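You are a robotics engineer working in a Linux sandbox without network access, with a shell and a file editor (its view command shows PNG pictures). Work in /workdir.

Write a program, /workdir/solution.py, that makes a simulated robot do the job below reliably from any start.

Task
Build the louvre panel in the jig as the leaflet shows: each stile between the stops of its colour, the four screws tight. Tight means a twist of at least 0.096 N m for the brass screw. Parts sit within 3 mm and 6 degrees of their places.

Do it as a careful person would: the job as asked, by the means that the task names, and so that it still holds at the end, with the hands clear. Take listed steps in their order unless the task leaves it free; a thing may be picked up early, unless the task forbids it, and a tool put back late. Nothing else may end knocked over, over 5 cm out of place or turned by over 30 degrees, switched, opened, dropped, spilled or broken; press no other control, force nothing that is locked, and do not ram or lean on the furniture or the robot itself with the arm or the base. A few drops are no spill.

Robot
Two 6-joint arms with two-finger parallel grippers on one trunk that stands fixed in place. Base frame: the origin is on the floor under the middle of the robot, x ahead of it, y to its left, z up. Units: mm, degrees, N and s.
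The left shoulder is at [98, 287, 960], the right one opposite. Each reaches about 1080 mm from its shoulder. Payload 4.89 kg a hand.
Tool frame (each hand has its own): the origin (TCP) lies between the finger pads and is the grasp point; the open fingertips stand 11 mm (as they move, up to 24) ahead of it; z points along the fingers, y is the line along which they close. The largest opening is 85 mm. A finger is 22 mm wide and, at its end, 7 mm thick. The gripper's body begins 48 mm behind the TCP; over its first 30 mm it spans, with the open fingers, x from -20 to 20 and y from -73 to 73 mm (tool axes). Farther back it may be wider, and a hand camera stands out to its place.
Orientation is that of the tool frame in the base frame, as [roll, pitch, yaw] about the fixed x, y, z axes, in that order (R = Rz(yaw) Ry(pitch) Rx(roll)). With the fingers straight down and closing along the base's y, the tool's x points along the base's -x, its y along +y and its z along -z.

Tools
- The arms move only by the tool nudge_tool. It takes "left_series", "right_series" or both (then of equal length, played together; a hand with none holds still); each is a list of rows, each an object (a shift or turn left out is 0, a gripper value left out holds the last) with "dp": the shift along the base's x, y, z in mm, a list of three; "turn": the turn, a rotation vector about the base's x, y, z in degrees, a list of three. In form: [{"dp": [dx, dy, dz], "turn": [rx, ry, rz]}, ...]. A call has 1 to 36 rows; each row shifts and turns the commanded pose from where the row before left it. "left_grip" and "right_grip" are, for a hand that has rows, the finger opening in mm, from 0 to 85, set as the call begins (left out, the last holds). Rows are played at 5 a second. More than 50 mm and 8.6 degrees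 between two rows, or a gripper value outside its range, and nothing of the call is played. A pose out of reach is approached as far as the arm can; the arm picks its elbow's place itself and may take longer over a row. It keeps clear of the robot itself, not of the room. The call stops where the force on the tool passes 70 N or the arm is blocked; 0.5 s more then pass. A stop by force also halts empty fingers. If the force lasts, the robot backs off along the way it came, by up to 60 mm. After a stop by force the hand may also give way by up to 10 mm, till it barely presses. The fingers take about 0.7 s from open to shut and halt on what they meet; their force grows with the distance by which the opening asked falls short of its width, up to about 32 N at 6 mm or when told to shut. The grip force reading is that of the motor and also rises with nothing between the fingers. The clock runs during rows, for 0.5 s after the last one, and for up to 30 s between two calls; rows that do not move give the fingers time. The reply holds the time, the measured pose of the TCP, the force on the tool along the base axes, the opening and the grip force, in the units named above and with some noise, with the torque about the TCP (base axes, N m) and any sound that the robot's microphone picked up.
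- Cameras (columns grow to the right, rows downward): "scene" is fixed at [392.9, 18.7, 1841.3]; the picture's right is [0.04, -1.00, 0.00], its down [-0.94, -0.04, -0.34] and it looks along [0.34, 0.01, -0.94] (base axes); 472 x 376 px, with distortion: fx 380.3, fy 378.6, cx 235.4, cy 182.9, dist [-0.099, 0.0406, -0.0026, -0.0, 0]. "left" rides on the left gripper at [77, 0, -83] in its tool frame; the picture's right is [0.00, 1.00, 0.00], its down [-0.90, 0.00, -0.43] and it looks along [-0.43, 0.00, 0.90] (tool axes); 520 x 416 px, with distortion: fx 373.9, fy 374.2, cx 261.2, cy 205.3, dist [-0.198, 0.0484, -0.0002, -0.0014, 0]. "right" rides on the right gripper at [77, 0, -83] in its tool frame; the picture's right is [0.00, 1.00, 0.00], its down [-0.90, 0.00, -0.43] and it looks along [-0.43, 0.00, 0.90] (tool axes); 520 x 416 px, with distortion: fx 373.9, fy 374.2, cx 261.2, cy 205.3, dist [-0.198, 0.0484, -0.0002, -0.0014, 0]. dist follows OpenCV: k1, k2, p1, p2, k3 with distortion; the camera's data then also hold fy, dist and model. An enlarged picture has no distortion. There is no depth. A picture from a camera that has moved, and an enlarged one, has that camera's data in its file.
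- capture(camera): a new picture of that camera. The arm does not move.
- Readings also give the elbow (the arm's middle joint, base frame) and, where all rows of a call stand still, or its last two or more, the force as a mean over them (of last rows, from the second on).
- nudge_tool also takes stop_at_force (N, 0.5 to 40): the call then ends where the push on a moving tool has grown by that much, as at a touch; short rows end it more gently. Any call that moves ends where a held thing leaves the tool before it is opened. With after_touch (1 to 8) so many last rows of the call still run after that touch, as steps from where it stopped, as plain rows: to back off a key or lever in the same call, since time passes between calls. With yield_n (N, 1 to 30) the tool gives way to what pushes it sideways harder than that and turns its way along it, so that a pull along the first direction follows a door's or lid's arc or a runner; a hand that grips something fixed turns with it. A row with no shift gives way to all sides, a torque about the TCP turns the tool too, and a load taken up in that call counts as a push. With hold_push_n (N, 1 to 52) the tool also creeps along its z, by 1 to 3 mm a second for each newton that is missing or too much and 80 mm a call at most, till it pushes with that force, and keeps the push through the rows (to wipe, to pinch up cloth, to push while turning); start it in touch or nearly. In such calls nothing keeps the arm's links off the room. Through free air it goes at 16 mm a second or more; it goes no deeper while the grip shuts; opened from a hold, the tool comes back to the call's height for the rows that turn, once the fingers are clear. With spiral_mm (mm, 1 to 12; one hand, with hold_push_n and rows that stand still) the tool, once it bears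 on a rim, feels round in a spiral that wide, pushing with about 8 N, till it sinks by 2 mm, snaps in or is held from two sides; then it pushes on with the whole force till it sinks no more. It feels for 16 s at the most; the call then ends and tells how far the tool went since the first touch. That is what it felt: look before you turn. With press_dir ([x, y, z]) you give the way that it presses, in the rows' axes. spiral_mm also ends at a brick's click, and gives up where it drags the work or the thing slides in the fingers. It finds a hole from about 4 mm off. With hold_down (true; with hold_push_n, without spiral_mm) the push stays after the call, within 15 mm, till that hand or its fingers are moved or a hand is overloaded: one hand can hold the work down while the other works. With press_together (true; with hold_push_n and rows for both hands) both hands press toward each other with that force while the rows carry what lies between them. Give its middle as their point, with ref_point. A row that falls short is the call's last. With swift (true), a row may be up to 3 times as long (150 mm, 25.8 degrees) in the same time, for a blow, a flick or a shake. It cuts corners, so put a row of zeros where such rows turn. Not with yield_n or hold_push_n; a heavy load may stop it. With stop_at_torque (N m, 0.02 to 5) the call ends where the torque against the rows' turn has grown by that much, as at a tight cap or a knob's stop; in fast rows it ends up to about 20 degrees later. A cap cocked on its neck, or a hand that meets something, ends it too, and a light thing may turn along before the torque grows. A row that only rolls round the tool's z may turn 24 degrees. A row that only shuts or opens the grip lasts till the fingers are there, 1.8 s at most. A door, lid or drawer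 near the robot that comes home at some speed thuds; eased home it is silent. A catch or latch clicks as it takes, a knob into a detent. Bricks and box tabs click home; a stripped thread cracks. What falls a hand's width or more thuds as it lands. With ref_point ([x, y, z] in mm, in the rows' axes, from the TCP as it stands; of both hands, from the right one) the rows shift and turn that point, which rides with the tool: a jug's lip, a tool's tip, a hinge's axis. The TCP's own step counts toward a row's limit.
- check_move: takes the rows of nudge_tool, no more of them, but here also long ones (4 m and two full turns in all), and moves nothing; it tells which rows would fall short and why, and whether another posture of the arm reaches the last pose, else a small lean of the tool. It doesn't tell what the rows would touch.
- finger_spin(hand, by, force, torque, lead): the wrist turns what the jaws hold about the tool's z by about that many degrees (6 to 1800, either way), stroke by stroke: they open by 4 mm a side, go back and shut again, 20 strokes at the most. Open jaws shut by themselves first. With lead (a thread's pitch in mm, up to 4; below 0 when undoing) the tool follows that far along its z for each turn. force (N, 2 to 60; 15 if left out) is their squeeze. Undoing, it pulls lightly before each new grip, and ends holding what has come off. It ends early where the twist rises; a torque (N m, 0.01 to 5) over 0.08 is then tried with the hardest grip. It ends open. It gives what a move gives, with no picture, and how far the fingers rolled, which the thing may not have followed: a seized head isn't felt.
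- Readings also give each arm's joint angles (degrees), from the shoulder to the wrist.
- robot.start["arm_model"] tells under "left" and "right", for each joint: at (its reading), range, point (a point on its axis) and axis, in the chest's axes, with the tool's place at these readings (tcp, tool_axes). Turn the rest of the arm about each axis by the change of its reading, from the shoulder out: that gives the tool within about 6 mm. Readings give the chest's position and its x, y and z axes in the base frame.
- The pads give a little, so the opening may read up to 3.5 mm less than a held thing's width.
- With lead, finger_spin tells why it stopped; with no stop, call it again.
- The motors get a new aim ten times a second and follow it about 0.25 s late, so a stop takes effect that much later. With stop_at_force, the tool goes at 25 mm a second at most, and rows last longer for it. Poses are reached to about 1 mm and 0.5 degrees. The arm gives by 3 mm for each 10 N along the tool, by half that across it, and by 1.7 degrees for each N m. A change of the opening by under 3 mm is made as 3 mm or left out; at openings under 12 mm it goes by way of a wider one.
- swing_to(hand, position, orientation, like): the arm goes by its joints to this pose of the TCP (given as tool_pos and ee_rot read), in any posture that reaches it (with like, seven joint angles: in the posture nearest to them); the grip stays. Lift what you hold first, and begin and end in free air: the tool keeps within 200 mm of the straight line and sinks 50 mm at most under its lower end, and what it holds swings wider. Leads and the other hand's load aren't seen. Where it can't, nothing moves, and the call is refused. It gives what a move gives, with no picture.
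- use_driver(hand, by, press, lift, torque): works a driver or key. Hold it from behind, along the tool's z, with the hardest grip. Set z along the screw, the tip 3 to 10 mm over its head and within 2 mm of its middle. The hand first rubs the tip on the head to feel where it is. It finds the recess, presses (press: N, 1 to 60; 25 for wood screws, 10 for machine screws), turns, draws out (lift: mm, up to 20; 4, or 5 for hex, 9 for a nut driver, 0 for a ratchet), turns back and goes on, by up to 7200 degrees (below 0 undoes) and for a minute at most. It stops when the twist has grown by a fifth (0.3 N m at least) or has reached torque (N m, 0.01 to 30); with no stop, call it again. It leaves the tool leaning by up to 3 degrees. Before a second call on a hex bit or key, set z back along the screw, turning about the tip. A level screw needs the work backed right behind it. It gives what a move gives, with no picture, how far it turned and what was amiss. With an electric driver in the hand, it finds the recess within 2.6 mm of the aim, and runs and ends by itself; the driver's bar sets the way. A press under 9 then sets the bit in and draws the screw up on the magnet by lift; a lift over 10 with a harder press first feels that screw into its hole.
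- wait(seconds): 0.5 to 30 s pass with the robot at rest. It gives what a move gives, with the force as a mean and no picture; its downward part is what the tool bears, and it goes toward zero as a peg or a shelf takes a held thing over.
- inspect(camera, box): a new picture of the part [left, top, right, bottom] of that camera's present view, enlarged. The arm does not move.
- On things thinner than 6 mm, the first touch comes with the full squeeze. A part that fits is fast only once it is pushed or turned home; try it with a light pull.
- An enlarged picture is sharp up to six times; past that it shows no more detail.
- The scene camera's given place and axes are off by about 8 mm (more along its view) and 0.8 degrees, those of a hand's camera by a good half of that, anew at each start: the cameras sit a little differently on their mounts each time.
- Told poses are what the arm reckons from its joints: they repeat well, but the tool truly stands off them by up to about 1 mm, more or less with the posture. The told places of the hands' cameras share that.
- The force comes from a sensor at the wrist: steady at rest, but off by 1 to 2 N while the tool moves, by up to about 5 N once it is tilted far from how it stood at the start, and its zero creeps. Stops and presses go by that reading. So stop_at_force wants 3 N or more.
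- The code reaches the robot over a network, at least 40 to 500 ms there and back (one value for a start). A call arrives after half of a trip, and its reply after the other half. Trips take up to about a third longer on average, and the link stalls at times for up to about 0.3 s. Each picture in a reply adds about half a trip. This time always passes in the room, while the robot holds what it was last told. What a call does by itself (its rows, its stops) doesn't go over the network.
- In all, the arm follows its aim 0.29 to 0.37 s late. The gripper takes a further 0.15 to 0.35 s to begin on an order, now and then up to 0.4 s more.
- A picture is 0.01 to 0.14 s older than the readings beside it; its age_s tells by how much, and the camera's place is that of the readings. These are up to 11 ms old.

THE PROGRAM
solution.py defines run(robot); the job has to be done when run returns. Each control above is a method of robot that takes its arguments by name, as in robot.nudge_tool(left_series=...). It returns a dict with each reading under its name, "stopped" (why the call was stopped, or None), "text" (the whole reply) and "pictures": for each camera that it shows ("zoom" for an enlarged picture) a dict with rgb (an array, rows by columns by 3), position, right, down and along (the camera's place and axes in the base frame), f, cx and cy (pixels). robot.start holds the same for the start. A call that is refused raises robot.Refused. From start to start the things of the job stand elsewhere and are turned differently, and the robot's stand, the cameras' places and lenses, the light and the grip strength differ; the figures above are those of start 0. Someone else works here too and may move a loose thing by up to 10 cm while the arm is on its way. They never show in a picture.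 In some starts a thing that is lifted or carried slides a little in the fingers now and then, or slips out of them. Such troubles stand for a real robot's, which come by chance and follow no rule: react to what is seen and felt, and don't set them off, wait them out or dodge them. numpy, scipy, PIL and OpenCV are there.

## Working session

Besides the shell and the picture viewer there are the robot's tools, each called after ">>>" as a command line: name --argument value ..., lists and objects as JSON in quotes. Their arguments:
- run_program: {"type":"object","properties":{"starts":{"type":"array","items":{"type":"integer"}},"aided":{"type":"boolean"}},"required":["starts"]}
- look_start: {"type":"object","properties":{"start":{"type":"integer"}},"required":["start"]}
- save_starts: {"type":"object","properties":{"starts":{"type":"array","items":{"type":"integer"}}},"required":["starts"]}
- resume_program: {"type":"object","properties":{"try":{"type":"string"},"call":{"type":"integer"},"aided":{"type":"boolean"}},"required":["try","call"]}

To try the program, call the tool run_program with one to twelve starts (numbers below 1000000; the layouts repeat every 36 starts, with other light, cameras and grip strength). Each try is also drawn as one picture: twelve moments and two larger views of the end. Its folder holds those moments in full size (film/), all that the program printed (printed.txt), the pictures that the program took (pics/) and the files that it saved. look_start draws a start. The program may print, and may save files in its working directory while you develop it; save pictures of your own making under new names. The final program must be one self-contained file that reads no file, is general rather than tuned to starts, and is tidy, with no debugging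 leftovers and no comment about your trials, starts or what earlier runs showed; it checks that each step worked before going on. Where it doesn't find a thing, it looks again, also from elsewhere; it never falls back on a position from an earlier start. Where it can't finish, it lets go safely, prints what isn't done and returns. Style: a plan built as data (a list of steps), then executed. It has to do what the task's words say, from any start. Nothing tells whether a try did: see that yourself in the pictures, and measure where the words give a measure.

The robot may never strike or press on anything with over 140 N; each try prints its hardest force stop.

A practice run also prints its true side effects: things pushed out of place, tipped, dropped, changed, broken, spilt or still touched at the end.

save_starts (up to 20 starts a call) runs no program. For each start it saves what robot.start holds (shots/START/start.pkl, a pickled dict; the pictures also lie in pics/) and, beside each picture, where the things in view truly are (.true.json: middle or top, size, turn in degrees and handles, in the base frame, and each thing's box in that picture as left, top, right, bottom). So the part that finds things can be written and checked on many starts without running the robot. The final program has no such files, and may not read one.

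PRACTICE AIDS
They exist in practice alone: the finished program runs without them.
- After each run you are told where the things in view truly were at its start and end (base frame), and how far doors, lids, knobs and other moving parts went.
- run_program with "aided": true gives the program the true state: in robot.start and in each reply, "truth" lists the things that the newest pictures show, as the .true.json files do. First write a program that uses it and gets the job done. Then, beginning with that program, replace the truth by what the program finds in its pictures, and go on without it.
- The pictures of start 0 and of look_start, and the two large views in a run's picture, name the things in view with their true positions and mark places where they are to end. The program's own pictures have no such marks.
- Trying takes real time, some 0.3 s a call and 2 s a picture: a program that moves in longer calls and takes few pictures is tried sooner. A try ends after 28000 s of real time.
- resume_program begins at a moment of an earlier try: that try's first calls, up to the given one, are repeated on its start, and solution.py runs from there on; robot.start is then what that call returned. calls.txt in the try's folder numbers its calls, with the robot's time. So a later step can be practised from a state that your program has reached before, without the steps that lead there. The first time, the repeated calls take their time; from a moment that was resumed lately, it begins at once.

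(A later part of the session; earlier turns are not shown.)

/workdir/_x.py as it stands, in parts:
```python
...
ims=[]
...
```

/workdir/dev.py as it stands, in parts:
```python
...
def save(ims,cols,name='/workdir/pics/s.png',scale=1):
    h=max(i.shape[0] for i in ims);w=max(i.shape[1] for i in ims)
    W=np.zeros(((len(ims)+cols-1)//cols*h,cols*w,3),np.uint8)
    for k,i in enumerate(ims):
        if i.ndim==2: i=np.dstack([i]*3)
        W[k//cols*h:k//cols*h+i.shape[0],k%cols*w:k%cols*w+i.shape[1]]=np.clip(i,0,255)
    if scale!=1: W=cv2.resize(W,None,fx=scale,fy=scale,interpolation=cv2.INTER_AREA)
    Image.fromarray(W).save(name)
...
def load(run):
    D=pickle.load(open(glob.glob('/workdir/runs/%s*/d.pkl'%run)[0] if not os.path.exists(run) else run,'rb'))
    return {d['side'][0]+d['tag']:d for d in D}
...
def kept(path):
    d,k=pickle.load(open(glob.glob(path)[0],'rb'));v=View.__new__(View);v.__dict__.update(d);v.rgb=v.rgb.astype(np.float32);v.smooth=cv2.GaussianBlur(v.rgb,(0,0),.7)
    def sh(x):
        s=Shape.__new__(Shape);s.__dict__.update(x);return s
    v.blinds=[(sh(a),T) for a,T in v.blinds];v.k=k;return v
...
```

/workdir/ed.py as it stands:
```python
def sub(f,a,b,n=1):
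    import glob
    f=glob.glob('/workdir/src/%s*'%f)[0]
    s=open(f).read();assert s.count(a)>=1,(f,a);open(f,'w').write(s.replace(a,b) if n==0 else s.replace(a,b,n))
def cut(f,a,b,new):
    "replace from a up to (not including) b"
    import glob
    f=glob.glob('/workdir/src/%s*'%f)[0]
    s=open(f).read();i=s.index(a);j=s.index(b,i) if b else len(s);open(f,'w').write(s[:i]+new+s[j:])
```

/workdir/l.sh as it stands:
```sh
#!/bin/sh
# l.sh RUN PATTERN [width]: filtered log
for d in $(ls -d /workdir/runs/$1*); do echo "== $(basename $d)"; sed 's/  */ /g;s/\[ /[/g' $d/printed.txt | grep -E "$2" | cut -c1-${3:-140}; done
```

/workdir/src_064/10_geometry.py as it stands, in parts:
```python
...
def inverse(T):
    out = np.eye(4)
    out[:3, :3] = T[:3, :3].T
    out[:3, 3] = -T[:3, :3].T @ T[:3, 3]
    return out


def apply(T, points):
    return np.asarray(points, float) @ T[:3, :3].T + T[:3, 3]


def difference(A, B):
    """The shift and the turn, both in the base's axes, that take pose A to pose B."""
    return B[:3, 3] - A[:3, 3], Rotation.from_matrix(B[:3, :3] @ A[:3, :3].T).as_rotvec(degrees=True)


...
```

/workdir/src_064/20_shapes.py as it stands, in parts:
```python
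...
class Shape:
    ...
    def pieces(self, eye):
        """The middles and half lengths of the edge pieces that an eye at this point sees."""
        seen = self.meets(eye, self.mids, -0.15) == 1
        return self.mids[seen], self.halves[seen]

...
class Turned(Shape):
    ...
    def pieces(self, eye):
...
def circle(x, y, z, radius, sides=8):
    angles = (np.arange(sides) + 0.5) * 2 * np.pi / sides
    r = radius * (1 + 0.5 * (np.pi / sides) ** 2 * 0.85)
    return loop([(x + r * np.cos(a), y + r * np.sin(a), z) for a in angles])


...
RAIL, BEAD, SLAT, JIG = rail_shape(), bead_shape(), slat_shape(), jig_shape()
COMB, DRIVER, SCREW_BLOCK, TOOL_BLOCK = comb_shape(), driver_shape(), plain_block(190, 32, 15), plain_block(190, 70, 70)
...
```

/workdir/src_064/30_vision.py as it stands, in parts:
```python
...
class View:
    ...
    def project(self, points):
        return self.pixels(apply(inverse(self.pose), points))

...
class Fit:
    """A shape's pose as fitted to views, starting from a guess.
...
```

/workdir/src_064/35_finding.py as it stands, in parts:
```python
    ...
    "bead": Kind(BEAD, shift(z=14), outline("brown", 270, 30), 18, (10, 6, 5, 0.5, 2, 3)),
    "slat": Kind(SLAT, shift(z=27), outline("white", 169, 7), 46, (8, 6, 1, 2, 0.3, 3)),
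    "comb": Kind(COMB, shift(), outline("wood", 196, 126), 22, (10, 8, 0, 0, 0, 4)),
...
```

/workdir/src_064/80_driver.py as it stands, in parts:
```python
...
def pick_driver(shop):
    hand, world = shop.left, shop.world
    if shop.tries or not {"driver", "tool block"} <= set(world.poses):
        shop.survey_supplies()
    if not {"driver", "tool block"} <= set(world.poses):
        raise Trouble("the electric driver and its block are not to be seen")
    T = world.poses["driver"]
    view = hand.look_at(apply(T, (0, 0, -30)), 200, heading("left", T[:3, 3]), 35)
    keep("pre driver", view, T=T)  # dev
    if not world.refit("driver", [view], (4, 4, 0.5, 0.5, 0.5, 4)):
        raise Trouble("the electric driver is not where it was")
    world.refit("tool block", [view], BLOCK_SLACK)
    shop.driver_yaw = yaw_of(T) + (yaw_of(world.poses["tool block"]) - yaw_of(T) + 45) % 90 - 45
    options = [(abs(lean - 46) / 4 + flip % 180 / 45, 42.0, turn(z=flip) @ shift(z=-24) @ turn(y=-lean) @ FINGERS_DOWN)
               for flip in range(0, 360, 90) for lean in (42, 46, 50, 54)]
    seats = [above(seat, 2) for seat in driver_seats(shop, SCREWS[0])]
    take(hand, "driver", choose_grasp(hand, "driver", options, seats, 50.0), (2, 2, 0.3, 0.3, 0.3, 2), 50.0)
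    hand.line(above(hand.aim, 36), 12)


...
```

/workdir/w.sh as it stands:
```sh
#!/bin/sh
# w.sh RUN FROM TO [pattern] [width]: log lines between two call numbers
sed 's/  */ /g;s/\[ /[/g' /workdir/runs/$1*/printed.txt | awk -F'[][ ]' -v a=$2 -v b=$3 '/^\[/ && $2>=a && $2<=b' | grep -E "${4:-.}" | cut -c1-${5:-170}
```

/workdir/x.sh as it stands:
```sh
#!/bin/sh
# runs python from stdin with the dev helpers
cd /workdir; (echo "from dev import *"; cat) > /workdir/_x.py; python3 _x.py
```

View /workdir/pics/s.png

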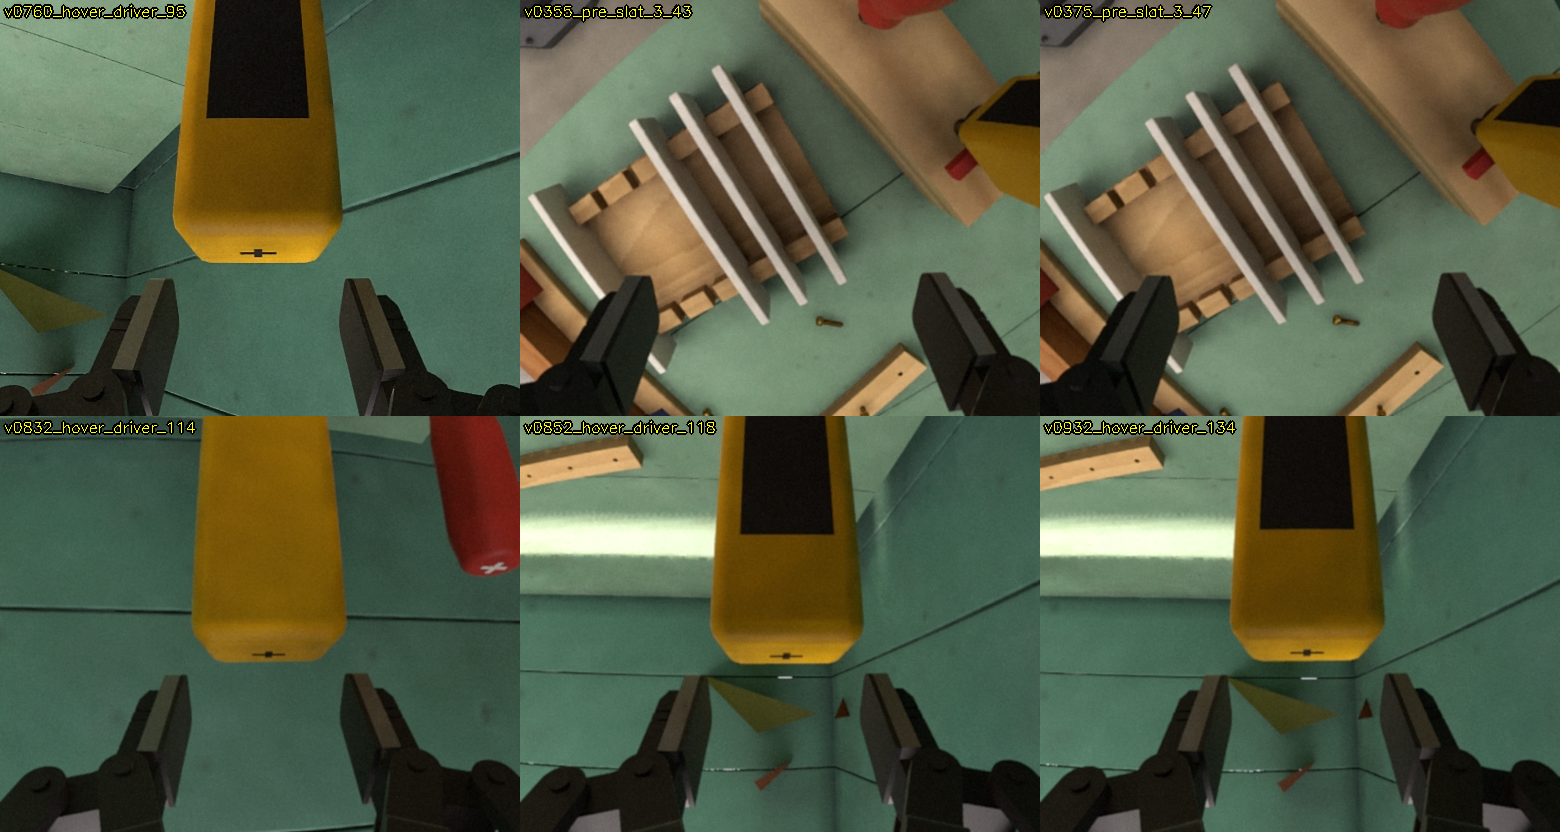

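```bash
cd /workdir; sed -n '/^class View/,/^def fit_jig/p' src/30* | head -175
```

```text
class View:
    """A picture from a hand's camera, which sits off its told place by mount. The fingers are blinds in it."""

    def __init__(self, picture, gap, mount, tint):
        self.rgb = np.minimum(np.asarray(picture["rgb"], np.float32) * np.float32(tint), 255)
        self.told = told_pose(picture)
        self.pose, self.tool = self.told @ mount, self.told @ inverse(LENS)
        self.blinds = [(gripper_shape(gap), self.tool)]
        self.focal = np.array([picture["f"], picture.get("fy", picture["f"])], float)
        self.centre = np.array([picture["cx"], picture["cy"]], float)
        self.dist = np.array(picture.get("dist", np.zeros(5)), float)
        self.size = np.array(self.rgb.shape[1::-1])
        self.smooth = cv2.GaussianBlur(self.rgb, (0, 0), 0.7)

    def pixels(self, local):
        """Where points in the camera's frame fall in the picture."""
        depth = np.maximum(local[..., 2], 1.0)
        x, y = local[..., 0] / depth, local[..., 1] / depth
        k1, k2, p1, p2, k3 = self.dist
        r = np.minimum(x * x + y * y, 4.0)
        bent = [x * k + 2 * p1 * x * y + p2 * (r + 2 * x * x), y * k + p1 * (r + 2 * y * y) + 2 * p2 * x * y]
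        return np.stack(bent, -1) * self.focal + self.centre

    def project(self, points):
        return self.pixels(apply(inverse(self.pose), points))

    def ray(self, pixel):
        """The direction, in the base frame, in which this pixel looks."""
        guess = (np.asarray(pixel, float) - self.centre) / self.focal
        for _ in range(20):
            guess = guess + (pixel - self.pixels(np.append(guess, 1.0))) / self.focal
        return unit(self.pose[:3, :3] @ np.append(guess, 1.0))

    def inside(self, pixels, margin=2):
        return np.all((pixels >= margin) & (pixels <= self.size - 1 - margin), -1)

    def sample(self, pixels, image=None):
        pixels = np.asarray(pixels, np.float32)
        image = self.smooth if image is None else image
        return cv2.remap(image, pixels[..., 0], pixels[..., 1], cv2.INTER_LINEAR, borderMode=cv2.BORDER_REPLICATE)

    def free(self, others=()):
        """An image that is 0 where the fingers or these other things cover the picture, else 1."""
        mask = np.ones(self.rgb.shape[:2], np.float32)
        for shape, T in [*self.blinds, *others]:
            for low, high in zip(shape.low - 2, shape.high + 2):
                steps = [np.linspace(a, b, 7) for a, b in zip(low, high)]
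                local = apply(inverse(self.pose) @ T, list(itertools.product(*steps)))
                local = local[local[:, 2] > 0.3 * np.hypot(local[:, 0], local[:, 1])]
                if len(local):
                    cv2.fillConvexPoly(mask, cv2.convexHull(self.pixels(local).astype(np.int32)), 0.0)
        return mask

    def sees(self, points, others=(), own=None):
        points = np.atleast_2d(points)
        blinds = [blind for blind in self.blinds if blind[0] is not own]
        eye = self.pose[:3, 3]
        return self.inside(self.project(points)) & ~hidden(eye, points, blinds, 1.5) & ~hidden(eye, points, others, 0.3)


class Trace:
    """The visible edge pieces of a shape in a view, and how the picture changes across each."""
    STEP = 0.5

    def __init__(self, view, shape, T, others, reach):
        self.view = view
        points, halves = shape.pieces(apply(inverse(T), view.pose[:3, 3]))
        mids, halves = apply(T, points), halves @ T[:3, :3].T
        keep = view.sees(mids - halves, others, shape) & view.sees(mids + halves, others, shape)
        along = view.project(mids + halves) - view.project(mids - halves)
        length = np.linalg.norm(along, axis=1)
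        keep &= length > 1.0
        self.points = points[keep]
        self.owners = shape.owners[shape.meets(apply(inverse(T), view.pose[:3, 3]), shape.mids, -0.15) == 1][keep] if type(shape) is Shape else None  # dev
        self.pixels, along = view.project(mids[keep]), along[keep]
        self.normals = along[:, ::-1] * [-1, 1] / length[keep, None]
        self.worth = np.sqrt(np.minimum(length[keep] / 10, 1.0))
        self.offsets = np.arange(-reach - 3, reach + 3.1, self.STEP)
        self.change = self.score = np.zeros((0, len(self.offsets)))
        if keep.any():
            self.read_profiles(along)

    def read_profiles(self, along):
        spots = (self.pixels[:, None, None] + along[:, None, None] * np.linspace(-0.45, 0.45, 7)[:, None, None]
                 + self.normals[:, None, None] * self.offsets[:, None])
        colours = self.view.sample(spots.reshape(-1, len(self.offsets), 2))
        colours = colours.reshape(len(self.pixels), 7, -1, 3).mean(1)
        self.change = np.linalg.norm(gaussian_filter1d(colours, 1.0, axis=1, order=1), axis=2) / self.STEP
        floor = 2.0 + 0.02 * colours.mean(2)
        ridge = self.change - gaussian_filter1d(self.change, 5.0, axis=1)
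        self.score = np.clip(2.2 * ridge / (self.change + floor), 0, 1)

    def predict(self, T, camera=None):
        """How far, across its edge and in pixels, each piece would lie from where it was traced."""
        local = apply(inverse(self.view.pose if camera is None else camera) @ T, self.points)
        return np.sum((self.view.pixels(local) - self.pixels) * self.normals, 1)

    def match(self, expected, width):
        """The edge nearest to each expected offset: its offset, and how much it counts."""
        c = self.change
        peaks = np.zeros_like(c)
        peaks[:, 1:-1] = (c[:, 1:-1] >= c[:, :-2]) & (c[:, 1:-1] > c[:, 2:])
        merit = peaks * self.score * np.exp(-0.5 * ((self.offsets - expected[:, None]) / width) ** 2)
        rows, k = np.arange(len(c)), np.clip(merit.argmax(1), 1, c.shape[1] - 2)
        a, b, d = c[rows, k - 1], c[rows, k], c[rows, k + 1]
        fraction = np.clip(0.5 * (a - d) / np.minimum(a - 2 * b + d, -1e-6), -0.5, 0.5)
        strength = np.where(merit[rows, k] > 0.02, np.minimum(self.score[rows, k] / 0.5, 1.0), 0.0)
        return self.offsets[k] + fraction * self.STEP, strength * self.worth


def slopes(predict, size):
    """The Jacobian of predict at zero."""
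    base = predict(np.zeros(size))
    return np.stack([(predict(d) - base) / 0.05 for d in np.eye(size) * 0.05], 1)


def best_on_grid(traces, jacobians, slack):
    """The change within the slack that lays most edge pieces on edges. Tries the three loosest ways."""
    spread = np.array([np.percentile(np.abs(column), 90) for column in np.vstack(jacobians).T]) * slack
    ways = np.argsort(-spread)[:3]
    counts = np.clip(np.ceil(spread[ways] / 1.5), 1, 14).astype(int)
    blur = max(0.8, 0.55 * (spread[ways] / counts).max())
    grid = np.zeros((np.prod(2 * counts + 1), 6), np.float32)
    grid[:, ways] = list(itertools.product(*[np.linspace(-1, 1, 2 * n + 1) for n in counts]))
    total = -0.002 * sum(len(t.points) for t in traces) * np.sum(grid ** 2, 1)
    grid *= slack
    for trace, J in zip(traces, jacobians):
        table = gaussian_filter1d(trace.score, blur / trace.STEP, axis=1) * trace.worth[:, None]
        index = (grid @ J.T.astype(np.float32) - trace.offsets[0]) / trace.STEP + 0.5
        index = np.clip(index, 0, table.shape[1] - 1).astype(np.int32)
        total += table[np.arange(len(table)), index].sum(1)
    return grid[total.argmax()].astype(float)


class Fit:
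    """A shape's pose as fitted to views, starting from a guess.

    slack says how far off the guess may be along and about the shape's own axes. support is the share
    of its edges that were found, for the loose direction that has least; score is the edges found less those
    missed; spread is the remaining doubt."""

    def __init__(self, shape, guess, views, slack, others=()):
        self.pose, self.share, self.support, self.score = guess, 0.0, 0.0, -np.inf
        slack = np.maximum(np.asarray(slack, float), 1e-3)
        self.spread = slack
        lever = np.abs([shape.low, shape.high]).max()
        play = np.linalg.norm(slack[:3]) + np.radians(slack[3:].max()) * lever
        taken = np.zeros(6)
        for stage, widths in enumerate([(2.5, 2.0, 1.5), (1.5, 1.2, 1.0), (1.0, 1.0)]):
            traces = []
            for view in views:
                scale = view.focal[0] / np.linalg.norm(self.pose[:3, 3] - view.pose[:3, 3])
                reach = np.ceil(np.clip(play * scale, 4, 60)) if stage == 0 else 4
                traces.append(Trace(view, shape, self.pose, others, reach))
            traces = [t for t in traces if len(t.points)]
            if sum(len(t.points) for t in traces) < 6:
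                return
            jacobians = [slopes(lambda d, t=t: t.predict(nudged(self.pose, d)), 6) for t in traces]
            J = np.vstack(jacobians)
            d = best_on_grid(traces, jacobians, slack) if stage == 0 else np.zeros(6)
            for width in widths:
                matches = [t.match(j @ d, width) for t, j in zip(traces, jacobians)]
                found, strength = (np.concatenate(part) for part in zip(*matches))
                for _ in range(3):
                    weights = strength / (1 + ((found - J @ d) / (0.6 * width)) ** 2) ** 2
                    normal = J.T @ (J * weights[:, None]) + np.diag(slack ** -2)
                    d = np.linalg.solve(normal, J.T @ (weights * found) - taken / slack ** 2)
            self.pose, taken = nudged(self.pose, d), taken + d
        worth = np.concatenate([t.worth for t in traces])
        hits = strength * (np.abs(found - J @ d) < 1.2)
        telling = J ** 2 * slack ** 2
        loose = worth @ telling > 4.0
        self.share, self.score = hits.sum() / worth.sum(), 2 * hits.sum() - worth.sum()
        self.support = min([self.share, *((hits @ telling)[loose] / (worth @ telling)[loose])])
```

```bash
cd /workdir; grep -n "def kept" -A8 dev.py; grep -n "def draw" -A3 dev.py; ./x.sh <<'E'
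fs=sorted(glob.glob('runs/0[456]*/v*hover_driver*.pkl'));R=[];ims=[]
for f in fs:
    v=kept(f);T=pickle.load(open(f,'rb'))[1]['T']
    a=Fit(DRIVER,T,[v],(2,2,.3,.3,.3,2));b=Fit(DRIVER,T,[v],(2,2,1.5,1,1,2))
    R.append([a.share,a.support,b.share,b.support,*np.r_[difference(T,b.pose)]])
    if a.support<.4:
        print(f[5:24],np.round(R[-1],2))
        if len(ims)<2:
            im=np.ascontiguousarray(cv2.resize(v.rgb.astype(np.uint8),None,fx=3,fy=3))
            m,h=DRIVER.pieces(apply(inverse(a.pose),v.pose[:3,3]))
            for p in v.project(apply(a.pose,m)): cv2.circle(im,tuple(int(x) for x in np.round(p*3+1)),2,(255,0,0),-1)
            ims.append(im[:800,500:1100])
R=np.array(R);print(len(R));print(np.percentile(R,[0,10,50,90,100],axis=0).round(2));save(ims,2,scale=1)
E
```

```text
78:def kept(path):
79-    d,k=pickle.load(open(glob.glob(path)[0],'rb'));v=View.__new__(View);v.__dict__.update(d);v.rgb=v.rgb.astype(np.float32);v.smooth=cv2.GaussianBlur(v.rgb,(0,0),.7)
80-    def sh(x):
81-        s=Shape.__new__(Shape);s.__dict__.update(x);return s
82-    v.blinds=[(sh(a),T) for a,T in v.blinds];v.k=k;return v
83-def note(*a): print(*a)
84-def keep(*a,**k): pass
85-def pic(path):
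86-    path=glob.glob(path)[0];j=json.load(open(path[:-4]+'.json'));j['rgb']=np.array(Image.open(path).convert('RGB'));return j
5:def draw(view,things,scale=1,gamma=1,others=(),im=None):
6-    if im is None:
7-        im=cv2.resize((255*np.clip(view.rgb/255,0,1)**gamma).astype(np.uint8),None,fx=scale,fy=scale,interpolation=cv2.INTER_CUBIC)
8-    for shape,T in things:
048_start109/v1156_ [ 0.78  0.37  1.    1.   -0.11 -0.33  0.96  0.25 -0.54  0.41]
048_start141/v0841_ [ 0.71  0.37  1.    1.   -0.33 -0.56  1.04  0.39 -0.45 -0.08]
053_start148/v0661_ [ 0.78  0.37  0.98  0.89 -0.32 -0.39  1.01  0.54 -0.56  0.34]
054_start151/v0843_ [ 0.79  0.38  0.95  0.59  0.26  0.24  1.02  0.16 -0.07  0.  ]
057_start204/v0719_ [ 0.72  0.26  1.    1.   -1.14  0.14  0.94 -0.16 -0.42 -0.06]
061_start310/v0809_ [ 0.76  0.35  1.    1.   -0.87  0.29  0.84 -0.21 -0.32  0.01]
063_start305/v1015_ [ 0.77  0.39  0.95  0.68 -0.72 -0.56  0.99  0.12  0.02 -0.09]
063_start307/v1043_ [ 0.77  0.37  0.94  0.59  0.69  0.18  0.98  0.17 -0.06  0.25]
063_start315/v0760_ [ 0.73  0.35  1.    1.   -0.78 -0.51  1.17  0.2  -0.37 -0.14]
064_start325/v0832_ [ 0.59  0.05  0.96  0.86 -0.29  0.94  1.18  0.15 -0.19  0.47]
064_start325/v0852_ [ 0.66  0.    0.97  0.89  0.37 -0.23  1.17  0.16 -0.64  0.05]
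064_start325/v0872_ [ 0.6   0.12  0.96  0.86 -0.75  0.83  1.45  0.1  -0.34  0.36]
064_start325/v0892_ [ 0.65  0.    0.99  0.95 -0.13 -0.32  1.24  0.26 -0.71  0.24]
064_start325/v0912_ [ 0.57  0.05  0.96  0.86 -0.95  0.87  1.22  0.16 -0.36  0.53]
064_start325/v0932_ [ 0.74  0.36  0.97  0.89  0.16 -0.35  1.22  0.17 -0.75 -0.  ]
76
[[ 0.57  0.    0.92  0.54 -1.52 -0.59 -0.29 -0.33 -0.75 -0.32]
 [ 0.74  0.36  0.94  0.57 -0.73 -0.39  0.04 -0.18 -0.47 -0.15]
 [ 0.94  0.7   0.99  0.97 -0.16 -0.04  0.53  0.13 -0.23 -0.01]
 [ 1.    1.    1.    1.    0.36  0.6   1.03  0.32  0.01  0.35]
 [ 1.    1.    1.    1.    0.89  0.94  1.45  0.54  0.13  0.53]]
```

View /workdir/pics/s.png

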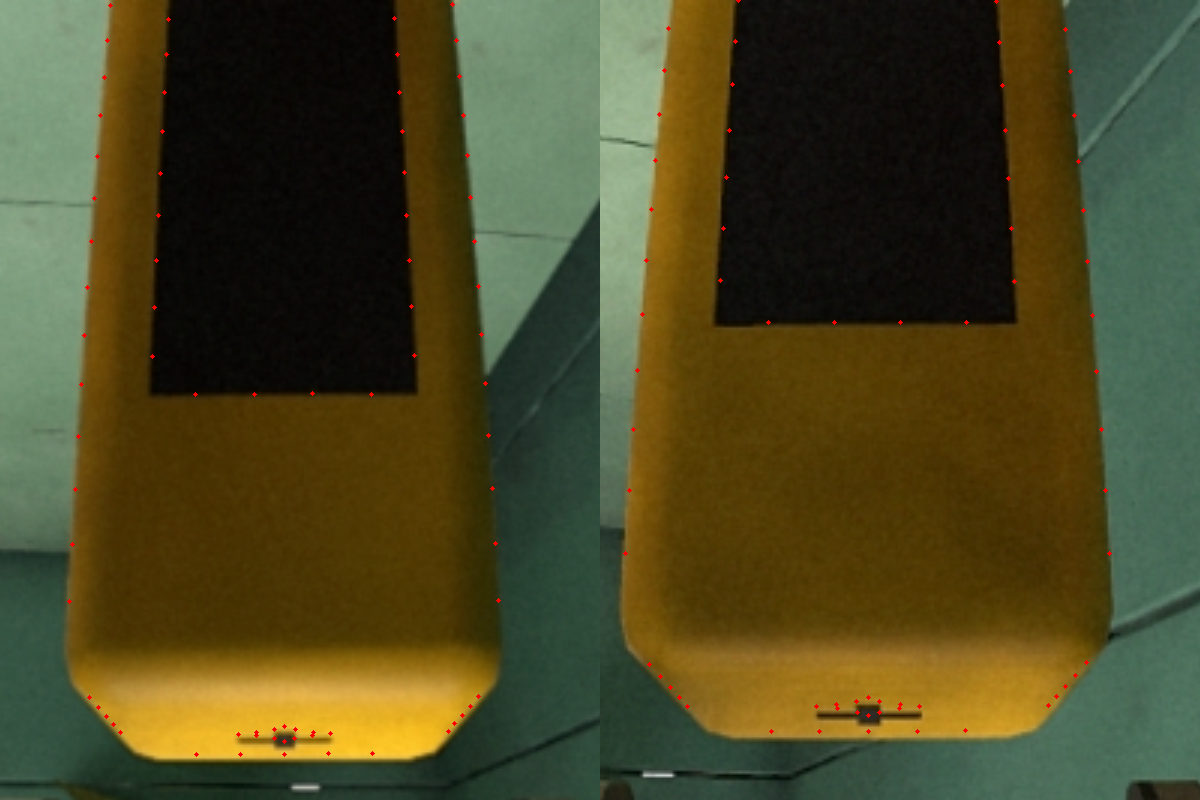

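```bash
cd /workdir; python3 - <<'E'
from ed import *
sub('80','(2, 2, 0.3, 0.3, 0.3, 2)','(2, 2, 1.5, 0.6, 0.6, 2)')
sub('80','(4, 4, 0.5, 0.5, 0.5, 4)','(4, 4, 1, 0.5, 0.5, 4)')
E
grep -n "def world_at" -A10 dev.py; ./x.sh <<'E'
for tag,slacks in (('pre_slat',[(8,6,1,2,.3,3),(8,6,2,4,.5,3),(5,4,2,4,.5,2)]),('hover_slat',[(1.5,2,1,1,.3,1),(1.5,2,1.5,3,.5,1),(3,2,1.5,3,.5,1)])):
  fs=sorted(glob.glob('runs/06[34]*/v*%s*.pkl'%tag));R=[]
  for f in fs:
    v=kept(f);T=v.k['T'];d=os.path.dirname(f);k=int(f.split('_')[-2]);c=pickle.load(open(d+'/ck_%02d.pkl'%(6+k),'rb'))
    others=[(SLAT if 'slat' in n else COMB,P) for n,P in c['poses'].items() if ('slat' in n or n=='comb') and n!='slat %d'%k]
    r=[]
    for s in slacks:
        a=Fit(SLAT,T,[v],s,others);r+=[a.share,a.support]
    R.append(r)
    if min(r[1::2])<.4: print(f[5:24],np.round(r,2))
  R=np.array(R);print(tag,len(R));print(np.percentile(R,[0,2,10,50],axis=0).round(2))
E
```

```text
88:def world_at(path):
89-    d=ck(path);W={}
90-    for k,T in d['poses'].items():
91-        v=d['shapes'][k]
92-        if isinstance(v,str): s=eval(v)
93-        else: s=Shape.__new__(Shape);s.__dict__.update(v)
94-        W[k]=(s,T)
95-    return W
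96-def note(*a):
97-    print(*[('<%s r%s>'%(x[:3,3].round(1),Rotation.from_matrix(x[:3,:3]).as_euler('xyz',degrees=True).round(1)) if isinstance(x,np.ndarray) and x.shape==(4,4) else '%.2f'%x if isinstance(x,(float,np.floating)) else x) for x in a])
98-def views_of(run,ckn,side,a,b,gap=85):
064_start320/v0339_ [0.85 0.11 0.85 0.11 0.85 0.11]
064_start325/v0355_ [0.74 0.31 1.   1.   1.   1.  ]
064_start325/v0375_ [0.72 0.04 1.   1.   1.   1.  ]
pre_slat 151
[[0.72 0.04 0.85 0.11 0.85 0.11]
 [0.84 0.57 1.   1.   1.   1.  ]
 [1.   1.   1.   1.   1.   1.  ]
 [1.   1.   1.   1.   1.   1.  ]]
063_start305/v0225_ [0.98 0.46 0.98 0.24 0.98 0.24]
063_start305/v0519_ [0.9  0.24 0.93 0.77 0.92 0.77]
063_start307/v0490_ [0.96 0.45 0.96 0.25 0.96 0.25]
063_start308/v0196_ [0.97 0.21 0.97 0.17 0.97 0.17]
063_start308/v0358_ [0.98 0.45 0.98 0.23 0.98 0.24]
063_start309/v0217_ [0.89 0.47 0.89 0.25 0.89 0.25]
063_start309/v0406_ [0.95 0.3  0.94 0.22 0.94 0.22]
063_start309/v0508_ [0.97 0.47 0.98 0.96 0.97 0.27]
063_start310/v0491_ [0.88 0.41 0.9  0.4  0.9  0.4 ]
063_start314/v0402_ [0.67 0.34 0.71 0.43 0.72 0.42]
063_start314/v0426_ [0.95 0.25 0.95 0.11 0.95 0.11]
063_start314/v0521_ [0.76 0.27 0.74 0.21 0.74 0.21]
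063_start315/v0410_ [0.92 0.43 0.94 0.86 0.9  0.23]
064_start318/v0364_ [0.97 0.4  0.98 0.89 0.99 0.9 ]
064_start320/v0297_ [0.98 0.44 0.98 0.24 0.98 0.24]
064_start320/v0343_ [0.78 0.1  0.82 0.04 0.81 0.04]
064_start323/v0218_ [0.92 0.48 0.92 0.23 0.9  0.23]
064_start323/v0265_ [0.94 0.46 0.97 0.23 0.99 0.57]
064_start323/v0366_ [0.73 0.52 0.74 0.29 0.69 0.54]
064_start323/v0524_ [0.87 0.45 0.91 0.2  0.91 0.2 ]
064_start325/v0399_ [0.74 0.48 0.79 0.27 0.8  0.27]
064_start326/v0544_ [0.89 0.23 0.89 0.09 0.89 0.09]
064_start327/v0225_ [0.88 0.47 0.9  0.25 0.91 0.25]
hover_slat 149
[[0.67 0.1  0.71 0.04 0.69 0.04]
 [0.75 0.24 0.79 0.17 0.76 0.17]
 [0.88 0.45 0.89 0.26 0.89 0.26]
 [0.96 0.75 0.97 0.79 0.96 0.77]]
```

```bash
cd /workdir; python3 - <<'E'
from ed import *
sub('35','(8, 6, 1, 2, 0.3, 3)','(8, 6, 2, 4, 0.5, 3)')
E
./w.sh 064_start320 925 995 'load|sight|drive|SUNK|TROUBLE|SOUND' 170; echo; ./w.sh 064_start323 940 1037 'load|BACK|TROUBLE|refit|sight' 150; echo; ./w.sh 064_start327 100 135 'refit|gripped|grasp|TROUBLE' 150
```

```text
[926 1972] drive 13 [2.17 -0.47 7.2 ] [0.07 0.49 0. ] [-0.01 -0.04 -6.94 0. 0. 0. ] 42.10
[927 1976] SOUND click
[927 1976] drive 13 [2.34 -0.62 8.37] [0.11 0.43 0.48] [-0.21 -0.24 -12.64 -0.04 -0.31 0.87] 42.10
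[927 1976] SUNK screw 2 True 787.20
[942 2006] load 42.10 0.95 0.91 [-1.93 1.33 -2.3 -0.89 -1.39 0.18]
[949 2023] sight 0.72 [0.9 -4.2 0.99] [0.27 0.36 0.71 0.57 0.44 0. ] 0.93 [-0.83 0.84 0.2 ]
[952 2033] drive 13 [3.66 -0.94 6.96] [0.13 0.32 0.03] [-0.49 0.07 -11.52 -0.63 -0.41 0.11] 42.10
[953 2036] drive 13 [3.29 -1.52 9.82] [0.16 0.25 0.06] [-0.69 -0.03 -11.42 -0.57 -0.21 0.14] 42.10
[954 2041] drive 18 [2.47 -1.34 14.44] [-0.02 0.25 0.07] [-1.19 0.37 -11.62 -0.68 -0.25 0.17] 42.10
[954 2041] SUNK screw 3 False 788.73
[965 2062] TROUBLE tighten screw 3 the screw has not been driven home None None
[971 2070] load 42.10 0.56 0.43 [-2.73 1.6 -1.4 -2.78 -4.83 -0.02]
[978 2086] sight 0.58 [-10.91 1.49 1.53] [0.38 0.43 0.62 0.65 0.57 0. ] 0.93 [-0.84 0.96 10.66]
[981 2095] drive 13 [2.71 -3.3 7.04] [-0.24 0.32 0.06] [-0.2 -0.1 -4.45 -0.67 -0.13 0.01] 42.10
[982 2099] drive 13 [2.61 -3.57 7.72] [-0.08 0.68 0.12] [0.1 -0.2 -11.65 -0.73 -0.09 0.05] 42.10
[983 2104] SOUND click
[983 2104] drive 13 [1.67 -3.68 9.34] [-0.13 0.41 0.38] [0. -0.5 -11.65 -0.55 -0.1 0.58] 42.10
[983 2104] SUNK screw 3 True 788.45

[951 1697] load 42.00 0.98 0.97 [-2.56 -1.01 -2.68 0.89 -2.52 -0.61]
[955 1703] BACK 0 0 [1.5 0.2 -1.6] [0.06 0.09 0.06] [-0.45 -0.16 66.79 -0.25 -0.2 -0.01]
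[958 1708] BACK -1 0 [1. 0.7 -2.5] [-0.05 0.12 -0.02] [-0.54 -0.43 66.79 -0.32 -0.01 -0.01]
[961 1712] BACK 1 0 [0.4 0.9 -2. ] [-0.05 0.07 -0.04] [-0.17 -0.4 66.79 -0.32 -0.01 -0.01]
[965 1717] BACK 0 1 [1.9 0.7 -2.3] [-0.05 0.2 0.01] [-0.12 0.02 66.79 -0.32 -0.01 -0.01]
[970 1724] BACK 0 -1 [0.9 0.5 -2.2] [0. 0.09 0.01] [-0.29 -0.85 66.79 -0.29 -0.11 -0.01]
[973 1728] BACK 0 0 [1.2 0.4 -2.1] [0.03 0.11 0.03] [0.55 -0.26 66.79 -0.29 -0.11 -0.01]
[976 1733] BACK -2 0 [0.5 1.1 -3.3] [-0.1 0.19 -0.06] [0.48 -0.8 60.39 -0. 0.11 0.05]
[980 1739] BACK 2 0 [0.8 0.9 -2.3] [-0.05 0.07 -0.04] [-0.29 -0.53 66.99 -0.03 -0.01 -0.02]
[983 1744] BACK 1 1 [1.1 0.4 -2.2] [0.05 0.1 0.03] [-0.14 0.29 66.89 0.07 -0.08 -0.05]
[987 1749] BACK -1 -1 [0.5 0.8 -3.8] [-0.02 0.03 -0.02] [-0.27 -0.61 66.29 -0. 0.11 -0.05]
[990 1754] BACK 1 -1 [0.6 0.6 -1.9] [-0.04 0.08 -0.03] [-0.3 -1.08 66.79 -0.03 -0.01 -0.02]
[995 1760] BACK -1 1 [1.2 1. -2.9] [-0.07 0.16 -0.02] [-0.6 -0.15 65.99 -0. 0.11 -0.05]
[1000 1766] BACK 0 2 [1.4 1.1 -2.6] [-0.09 0.15 -0.05] [0.11 0.2 66.79 -0.03 -0.01 -0.02]
[1003 1771] BACK 0 -2 [1.1 0.7 -1.8] [-0.04 0.14 -0.02] [-0.12 -0.03 66.79 -0.03 -0.01 -0.02]
[1005 1772] TROUBLE put the driver back the driver does not go into its place None None
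[1010 1781] refit tool block 1.00 1.00 <[759.3 471.5 740. ] r[-0. -0. 20.]> [0.45 0.63 0. 0. -0. -0.2 ]
[1013 1786] load 42.00 0.95 0.92 [-4.22 2.88 -4.97 -3.97 -6.19 0.15]
[1022 1802] sight 0.82 [0.42 -2.34 0.64] [0.24 0.33 0.69 0.51 0.38 0. ] 0.83 [0.09 -1.17 0.72]
[1026 1812] load 42.00 0.98 0.92 [-0.96 -0.71 -2.67 0.95 -1.54 -0.7 ]
[1028 1816] BACK 0 0 [0.9 0.2 -2.5] [-0.01 0.1 0.06] [0.38 -0.74 66.92 -0.22 0.15 0.18]
[1032 1828] BACK -1 0 [-0.8 0.6 3. ] [-0.19 0.44 -0.02] [-0.9 -0.9 2.92 -0.29 0.13 0.21]

[100 186] refit red stile 0.78 0.66 <[688.6 -1. 770.8] r[-0.1 0.1 -90. ]> [0.48 -0.03 0.61 -0.08 -0.01 0.05]
[104 193] refit blue stile 0.79 0.74 <[783.2 -277.8 758.3] r[-0.1 -0. 179.9]> [0.05 -0.03 -0.65 0.09 -0.01 -0.01]
[104 193] grasp blue stile 1.00 30.00 40.00 <[-2.2 0. 18. ] r[180. -8. -0.]>
[108 200] refit blue stile 1.00 1.00 <[783.3 -278.1 758.3] r[-0. 0.1 179.9]> [0.07 -0.32 0.32 0.01 -0.05 -0.02]
[110 207] gripped 0.00 [0.29 0.63 0.8 ] [-0.54 0.39 -0. -0. -0.1 -0.19]
[113 210] TROUBLE lay the blue stile the fingers did not close on the blue stile None None
[128 236] refit blue stile 0.94 0.88 <[781.6 -223.3 758.4] r[0.2 -0.1 -178.5]> [0.13 -0.29 -0.2 -0.19 -0.03 -0.07]
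[128 236] grasp blue stile 1.00 30.00 40.00 <[-2.2 0. 18. ] r[180. -8. -0.]>
[132 244] refit blue stile 1.00 1.00 <[781.8 -223.2 758.1] r[-0. 0. -178.5]> [0.13 0.1 0.13 0.01 -0.05 -0. ]
[134 250] gripped 30.00 [0.19 0.48 1.33] [0.35 -0.64 0.1 0.2 0.01 0.04]
```

```bash
cd /workdir; for r in 063 064; do ./l.sh $r '^\S+ \S+ sight [01]' 200 | sed -E 's/^\[([0-9]+) [0-9]+\] sight ([0-9.]+) (\[[^]]*\]).*/\1:\2\3/' | sed -E 's/([0-9]\.[0-9])[0-9]([] ])/\1\2/g' | tr '\n' ' ' | sed 's/==/\n/g'; done; echo; ./w.sh 064_start323 895 945 'load|sight|drive|SUNK|TROUBLE|out|twist' 170
```

```text
 063_start301 870:0.63[0.4 8.6 1.3] 897:0.74[0.5 1.9 -0.0] 926:0.72[0.6 0.4 0.4] 954:0.92[0.5 -1.0 0.2] 
 063_start305 1034:0.85[-0.2 -1.0 0.6] 1064:0.71[1.2 -2.3 -0.5 ] 1091:0.75[1.8 1.6 0.6] 1120:0.86[0.9 -1.0 0.9 ] 
 063_start307 1062:0.65[0.5 -1.3 0.6] 1091:0.81[-0.9 -0.4 0.6] 1123:0.77[0.3 -0.0 0.3] 1150:0.86[0.7 -1.3 -0.0] 
 063_start308 
 063_start309 843:0.65[-0.3 1.4 -0.2] 872:0.70[-2.0 0.8 0.4] 901:0.71[-0.0 1.4 -0.2] 928:0.79[-2.5 -0.4 0.8] 
 063_start310 944:0.65[-3.7 1.0 1.8] 975:0.65[1.4 -6.5 -0.3 ] 1002:0.91[-1.3 0.3 -0.1] 1031:0.75[1.1 1.5 -0.2] 1060:0.81[-0.0 0.9 -0.1] 
 063_start312 
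 063_start313 806:0.64[0.4 -0.5 0.5] 833:0.82[-1.2 1.5 1.5] 861:0.72[1.7 0.8 -0.5] 888:0.79[-1.5 1.6 -0.0] 
 063_start314 910:0.60[-0.4 1.0 -0.9 ] 936:0.65[2.2 1.2 -0.4] 962:0.64[-0.7 1.5 -0.0] 988:0.79[-0.0 2.6 0.2] 
 063_start315 798:0.61[1.3 0.1 0.3] 828:0.67[0.3 2.2 -1.0] 857:0.72[1.4 -0.1 -1.8] 883:0.75[2.2 1.4 -0.8] 
 063_start316 729:0.73[0.2 -0.8 0.6] 757:0.86[-2.3 -1.1 0.0] 783:0.79[-1.5 -2.0 0.6] 811:0.81[-1.2 0.6 -0.6] 
 063_start317 847:0.70[-0.0 1.8 0.2] 874:0.73[1.6 1.7 -0.6] 902:0.87[0.6 1.2 -0.3] 928:0.74[0.1 1.4 -0.1] 
 064_start318 712:0.73[0.5 0.0 1.0] 740:0.70[-0.0 0.6 -0.0] 769:0.75[-0.1 -0.0 0.1] 797:0.82[-0.7 -0.9 -0.6] 
 064_start319 759:0.70[0.9 0.2 0.0] 785:0.75[0.7 -1.0 0.3] 812:0.80[-0.4 -0.5 0.3] 841:0.81[0.5 -0.0 -0.3 ] 
 064_start320 894:0.69[0.0 0.3 0.7] 923:0.66[-1.3 0.9 1.7] 949:0.72[0.9 -4.2 0.9] 978:0.58[-10.9 1.4 1.5] 1007:0.85[-2.7 1.4 -0.5] 
 064_start321 
 064_start322 869:0.62[2.8 0.9 1.1] 899:0.75[-0.8 -1.4 0.2] 925:0.78[-0.5 -0.7 -0.1] 955:0.86[-0.7 -0.2 0.6 ] 
 064_start323 851:0.58[0.6 -1.2 1.6] 877:0.77[0.5 -2.0 0.4 ] 904:0.86[0.6 -1.9 1.1] 930:0.74[0.3 -1.2 0.2] 1022:0.82[0.4 -2.3 0.6] 
 064_start324 803:0.64[-0.0 -0.9 -0.1] 831:0.73[-1.4 0.0 -0.5] 858:0.79[-1.6 -0.4 -1.0] 887:0.84[-3.4 0.1 -0.3] 
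 064_start325 950:0.65[0.7 -0.1 -0.2] 977:0.72[-2.8 -0.7 0.6] 1005:0.76[-1.4 0.0 -0.1] 1031:0.84[-1.0 -1.2 -0.3] 
 064_start326 839:0.57[-0.9 -0.6 0.0] 868:0.82[-1.0 0.4 -0.3] 895:0.80[-0.8 -1.2 -0.1] 922:0.89[-2.7 -0.9 -0.9] 
 064_start327 786:0.67[1.0 0.6 0.0] 814:0.71[0.7 0.0 0.6] 842:0.70[1.0 1.3 -0.4] 869:0.80[-0.0 -0.0 -0.6] 
 064_start344 781:0.70[-0.4 -2.1 -0.0] 809:0.68[-1.3 -1.2 -0.5] 836:0.80[-0.0 0.4 -0. ] 865:0.75[-0.8 -1.9 -0.4] 
 064_start348 688:0.69[1.8 -0.6 0.8] 715:0.72[-0.3 -3.3 0.1] 741:0.88[-0.1 -1.9 -0.0] 767:0.90[-0.2 -0.5 0.3] 
[896 1592] load 42.00 0.98 0.97 [0.14 0.32 0.73 0.06 0.4 -0.11]
[904 1605] sight 0.86 [0.67 -1.93 1.17] [0.27 0.32 0.5 0.52 0.46 0. ] 0.85 [0.31 -1.49 0.44]
[907 1614] drive 13 [-0.05 0.28 7. ] [-0.13 -0.1 0.02] [-0.61 0.78 -9.79 -0.21 -0.35 -0.03] 42.00
[908 1617] drive 13 [-0.09 -0.04 8.56] [-0.13 0. 0.57] [-0.51 1.08 -13.79 -0.32 -0.38 1. ] 42.00
[908 1617] SUNK screw 3 True 786.49
[914 1627] twist 0.12 [-0.28 0.43 -0.27] [-0.13 -0.02 0.11] <[683.3 -117.4 993.8] r[-179.4 46.9 140.7]>
[915 1629] twist 0.05 [-0.2 0.5 -0.2] [-0.07 0. 0.04] <[683.2 -117.4 993.8] r[-179.5 46.9 140.9]>
[917 1632] out [0.9 -0.5 -4.4] <[683.5 -118. 1025.1] r[-179.4 46.9 140.7]> [1.7, 0.7, 2.7]
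[923 1641] load 42.00 0.98 0.98 [0.01 0.14 0.83 0.23 0.34 -0.16]
[930 1657] sight 0.74 [0.3 -1.2 0.21] [0.26 0.37 0.63 0.56 0.42 0. ] 0.87 [0.43 -1.23 0.27]
[934 1666] drive 13 [-0.64 0.84 6.76] [-0.03 0.17 0.05] [-0.08 -0.28 -9.87 0.06 -0.04 0.07] 42.00
[935 1670] drive 13 [-0.14 0.17 8.38] [-0.06 0.14 0.64] [-0.18 -0.08 -14.57 -0.16 -0.26 1.1 ] 42.00
[935 1670] SUNK screw 4 True 786.49
[941 1680] twist 0.31 [0.78 0.04 -0.82] [-0.11 0.01 0.22] <[683.7 21.2 993.9] r[-179.8 46.9 149.2]>
[942 1681] twist 0.10 [0. 0.6 -1. ] [-0.07 -0.08 0.01] <[683.5 21. 993.8] r[-179.9 46.9 150.2]>
[943 1683] twist 0.03 [-0.3 1. -0.8] [-0.12 -0.05 -0.06] <[683.5 21. 993.8] r[-179.9 46.9 150.7]>
[945 1686] out [0.1 0. -4.5] <[684.1 20.5 1025.4] r[-179.9 46.9 150.7]> [1.7, 1.8, 3.0]
```

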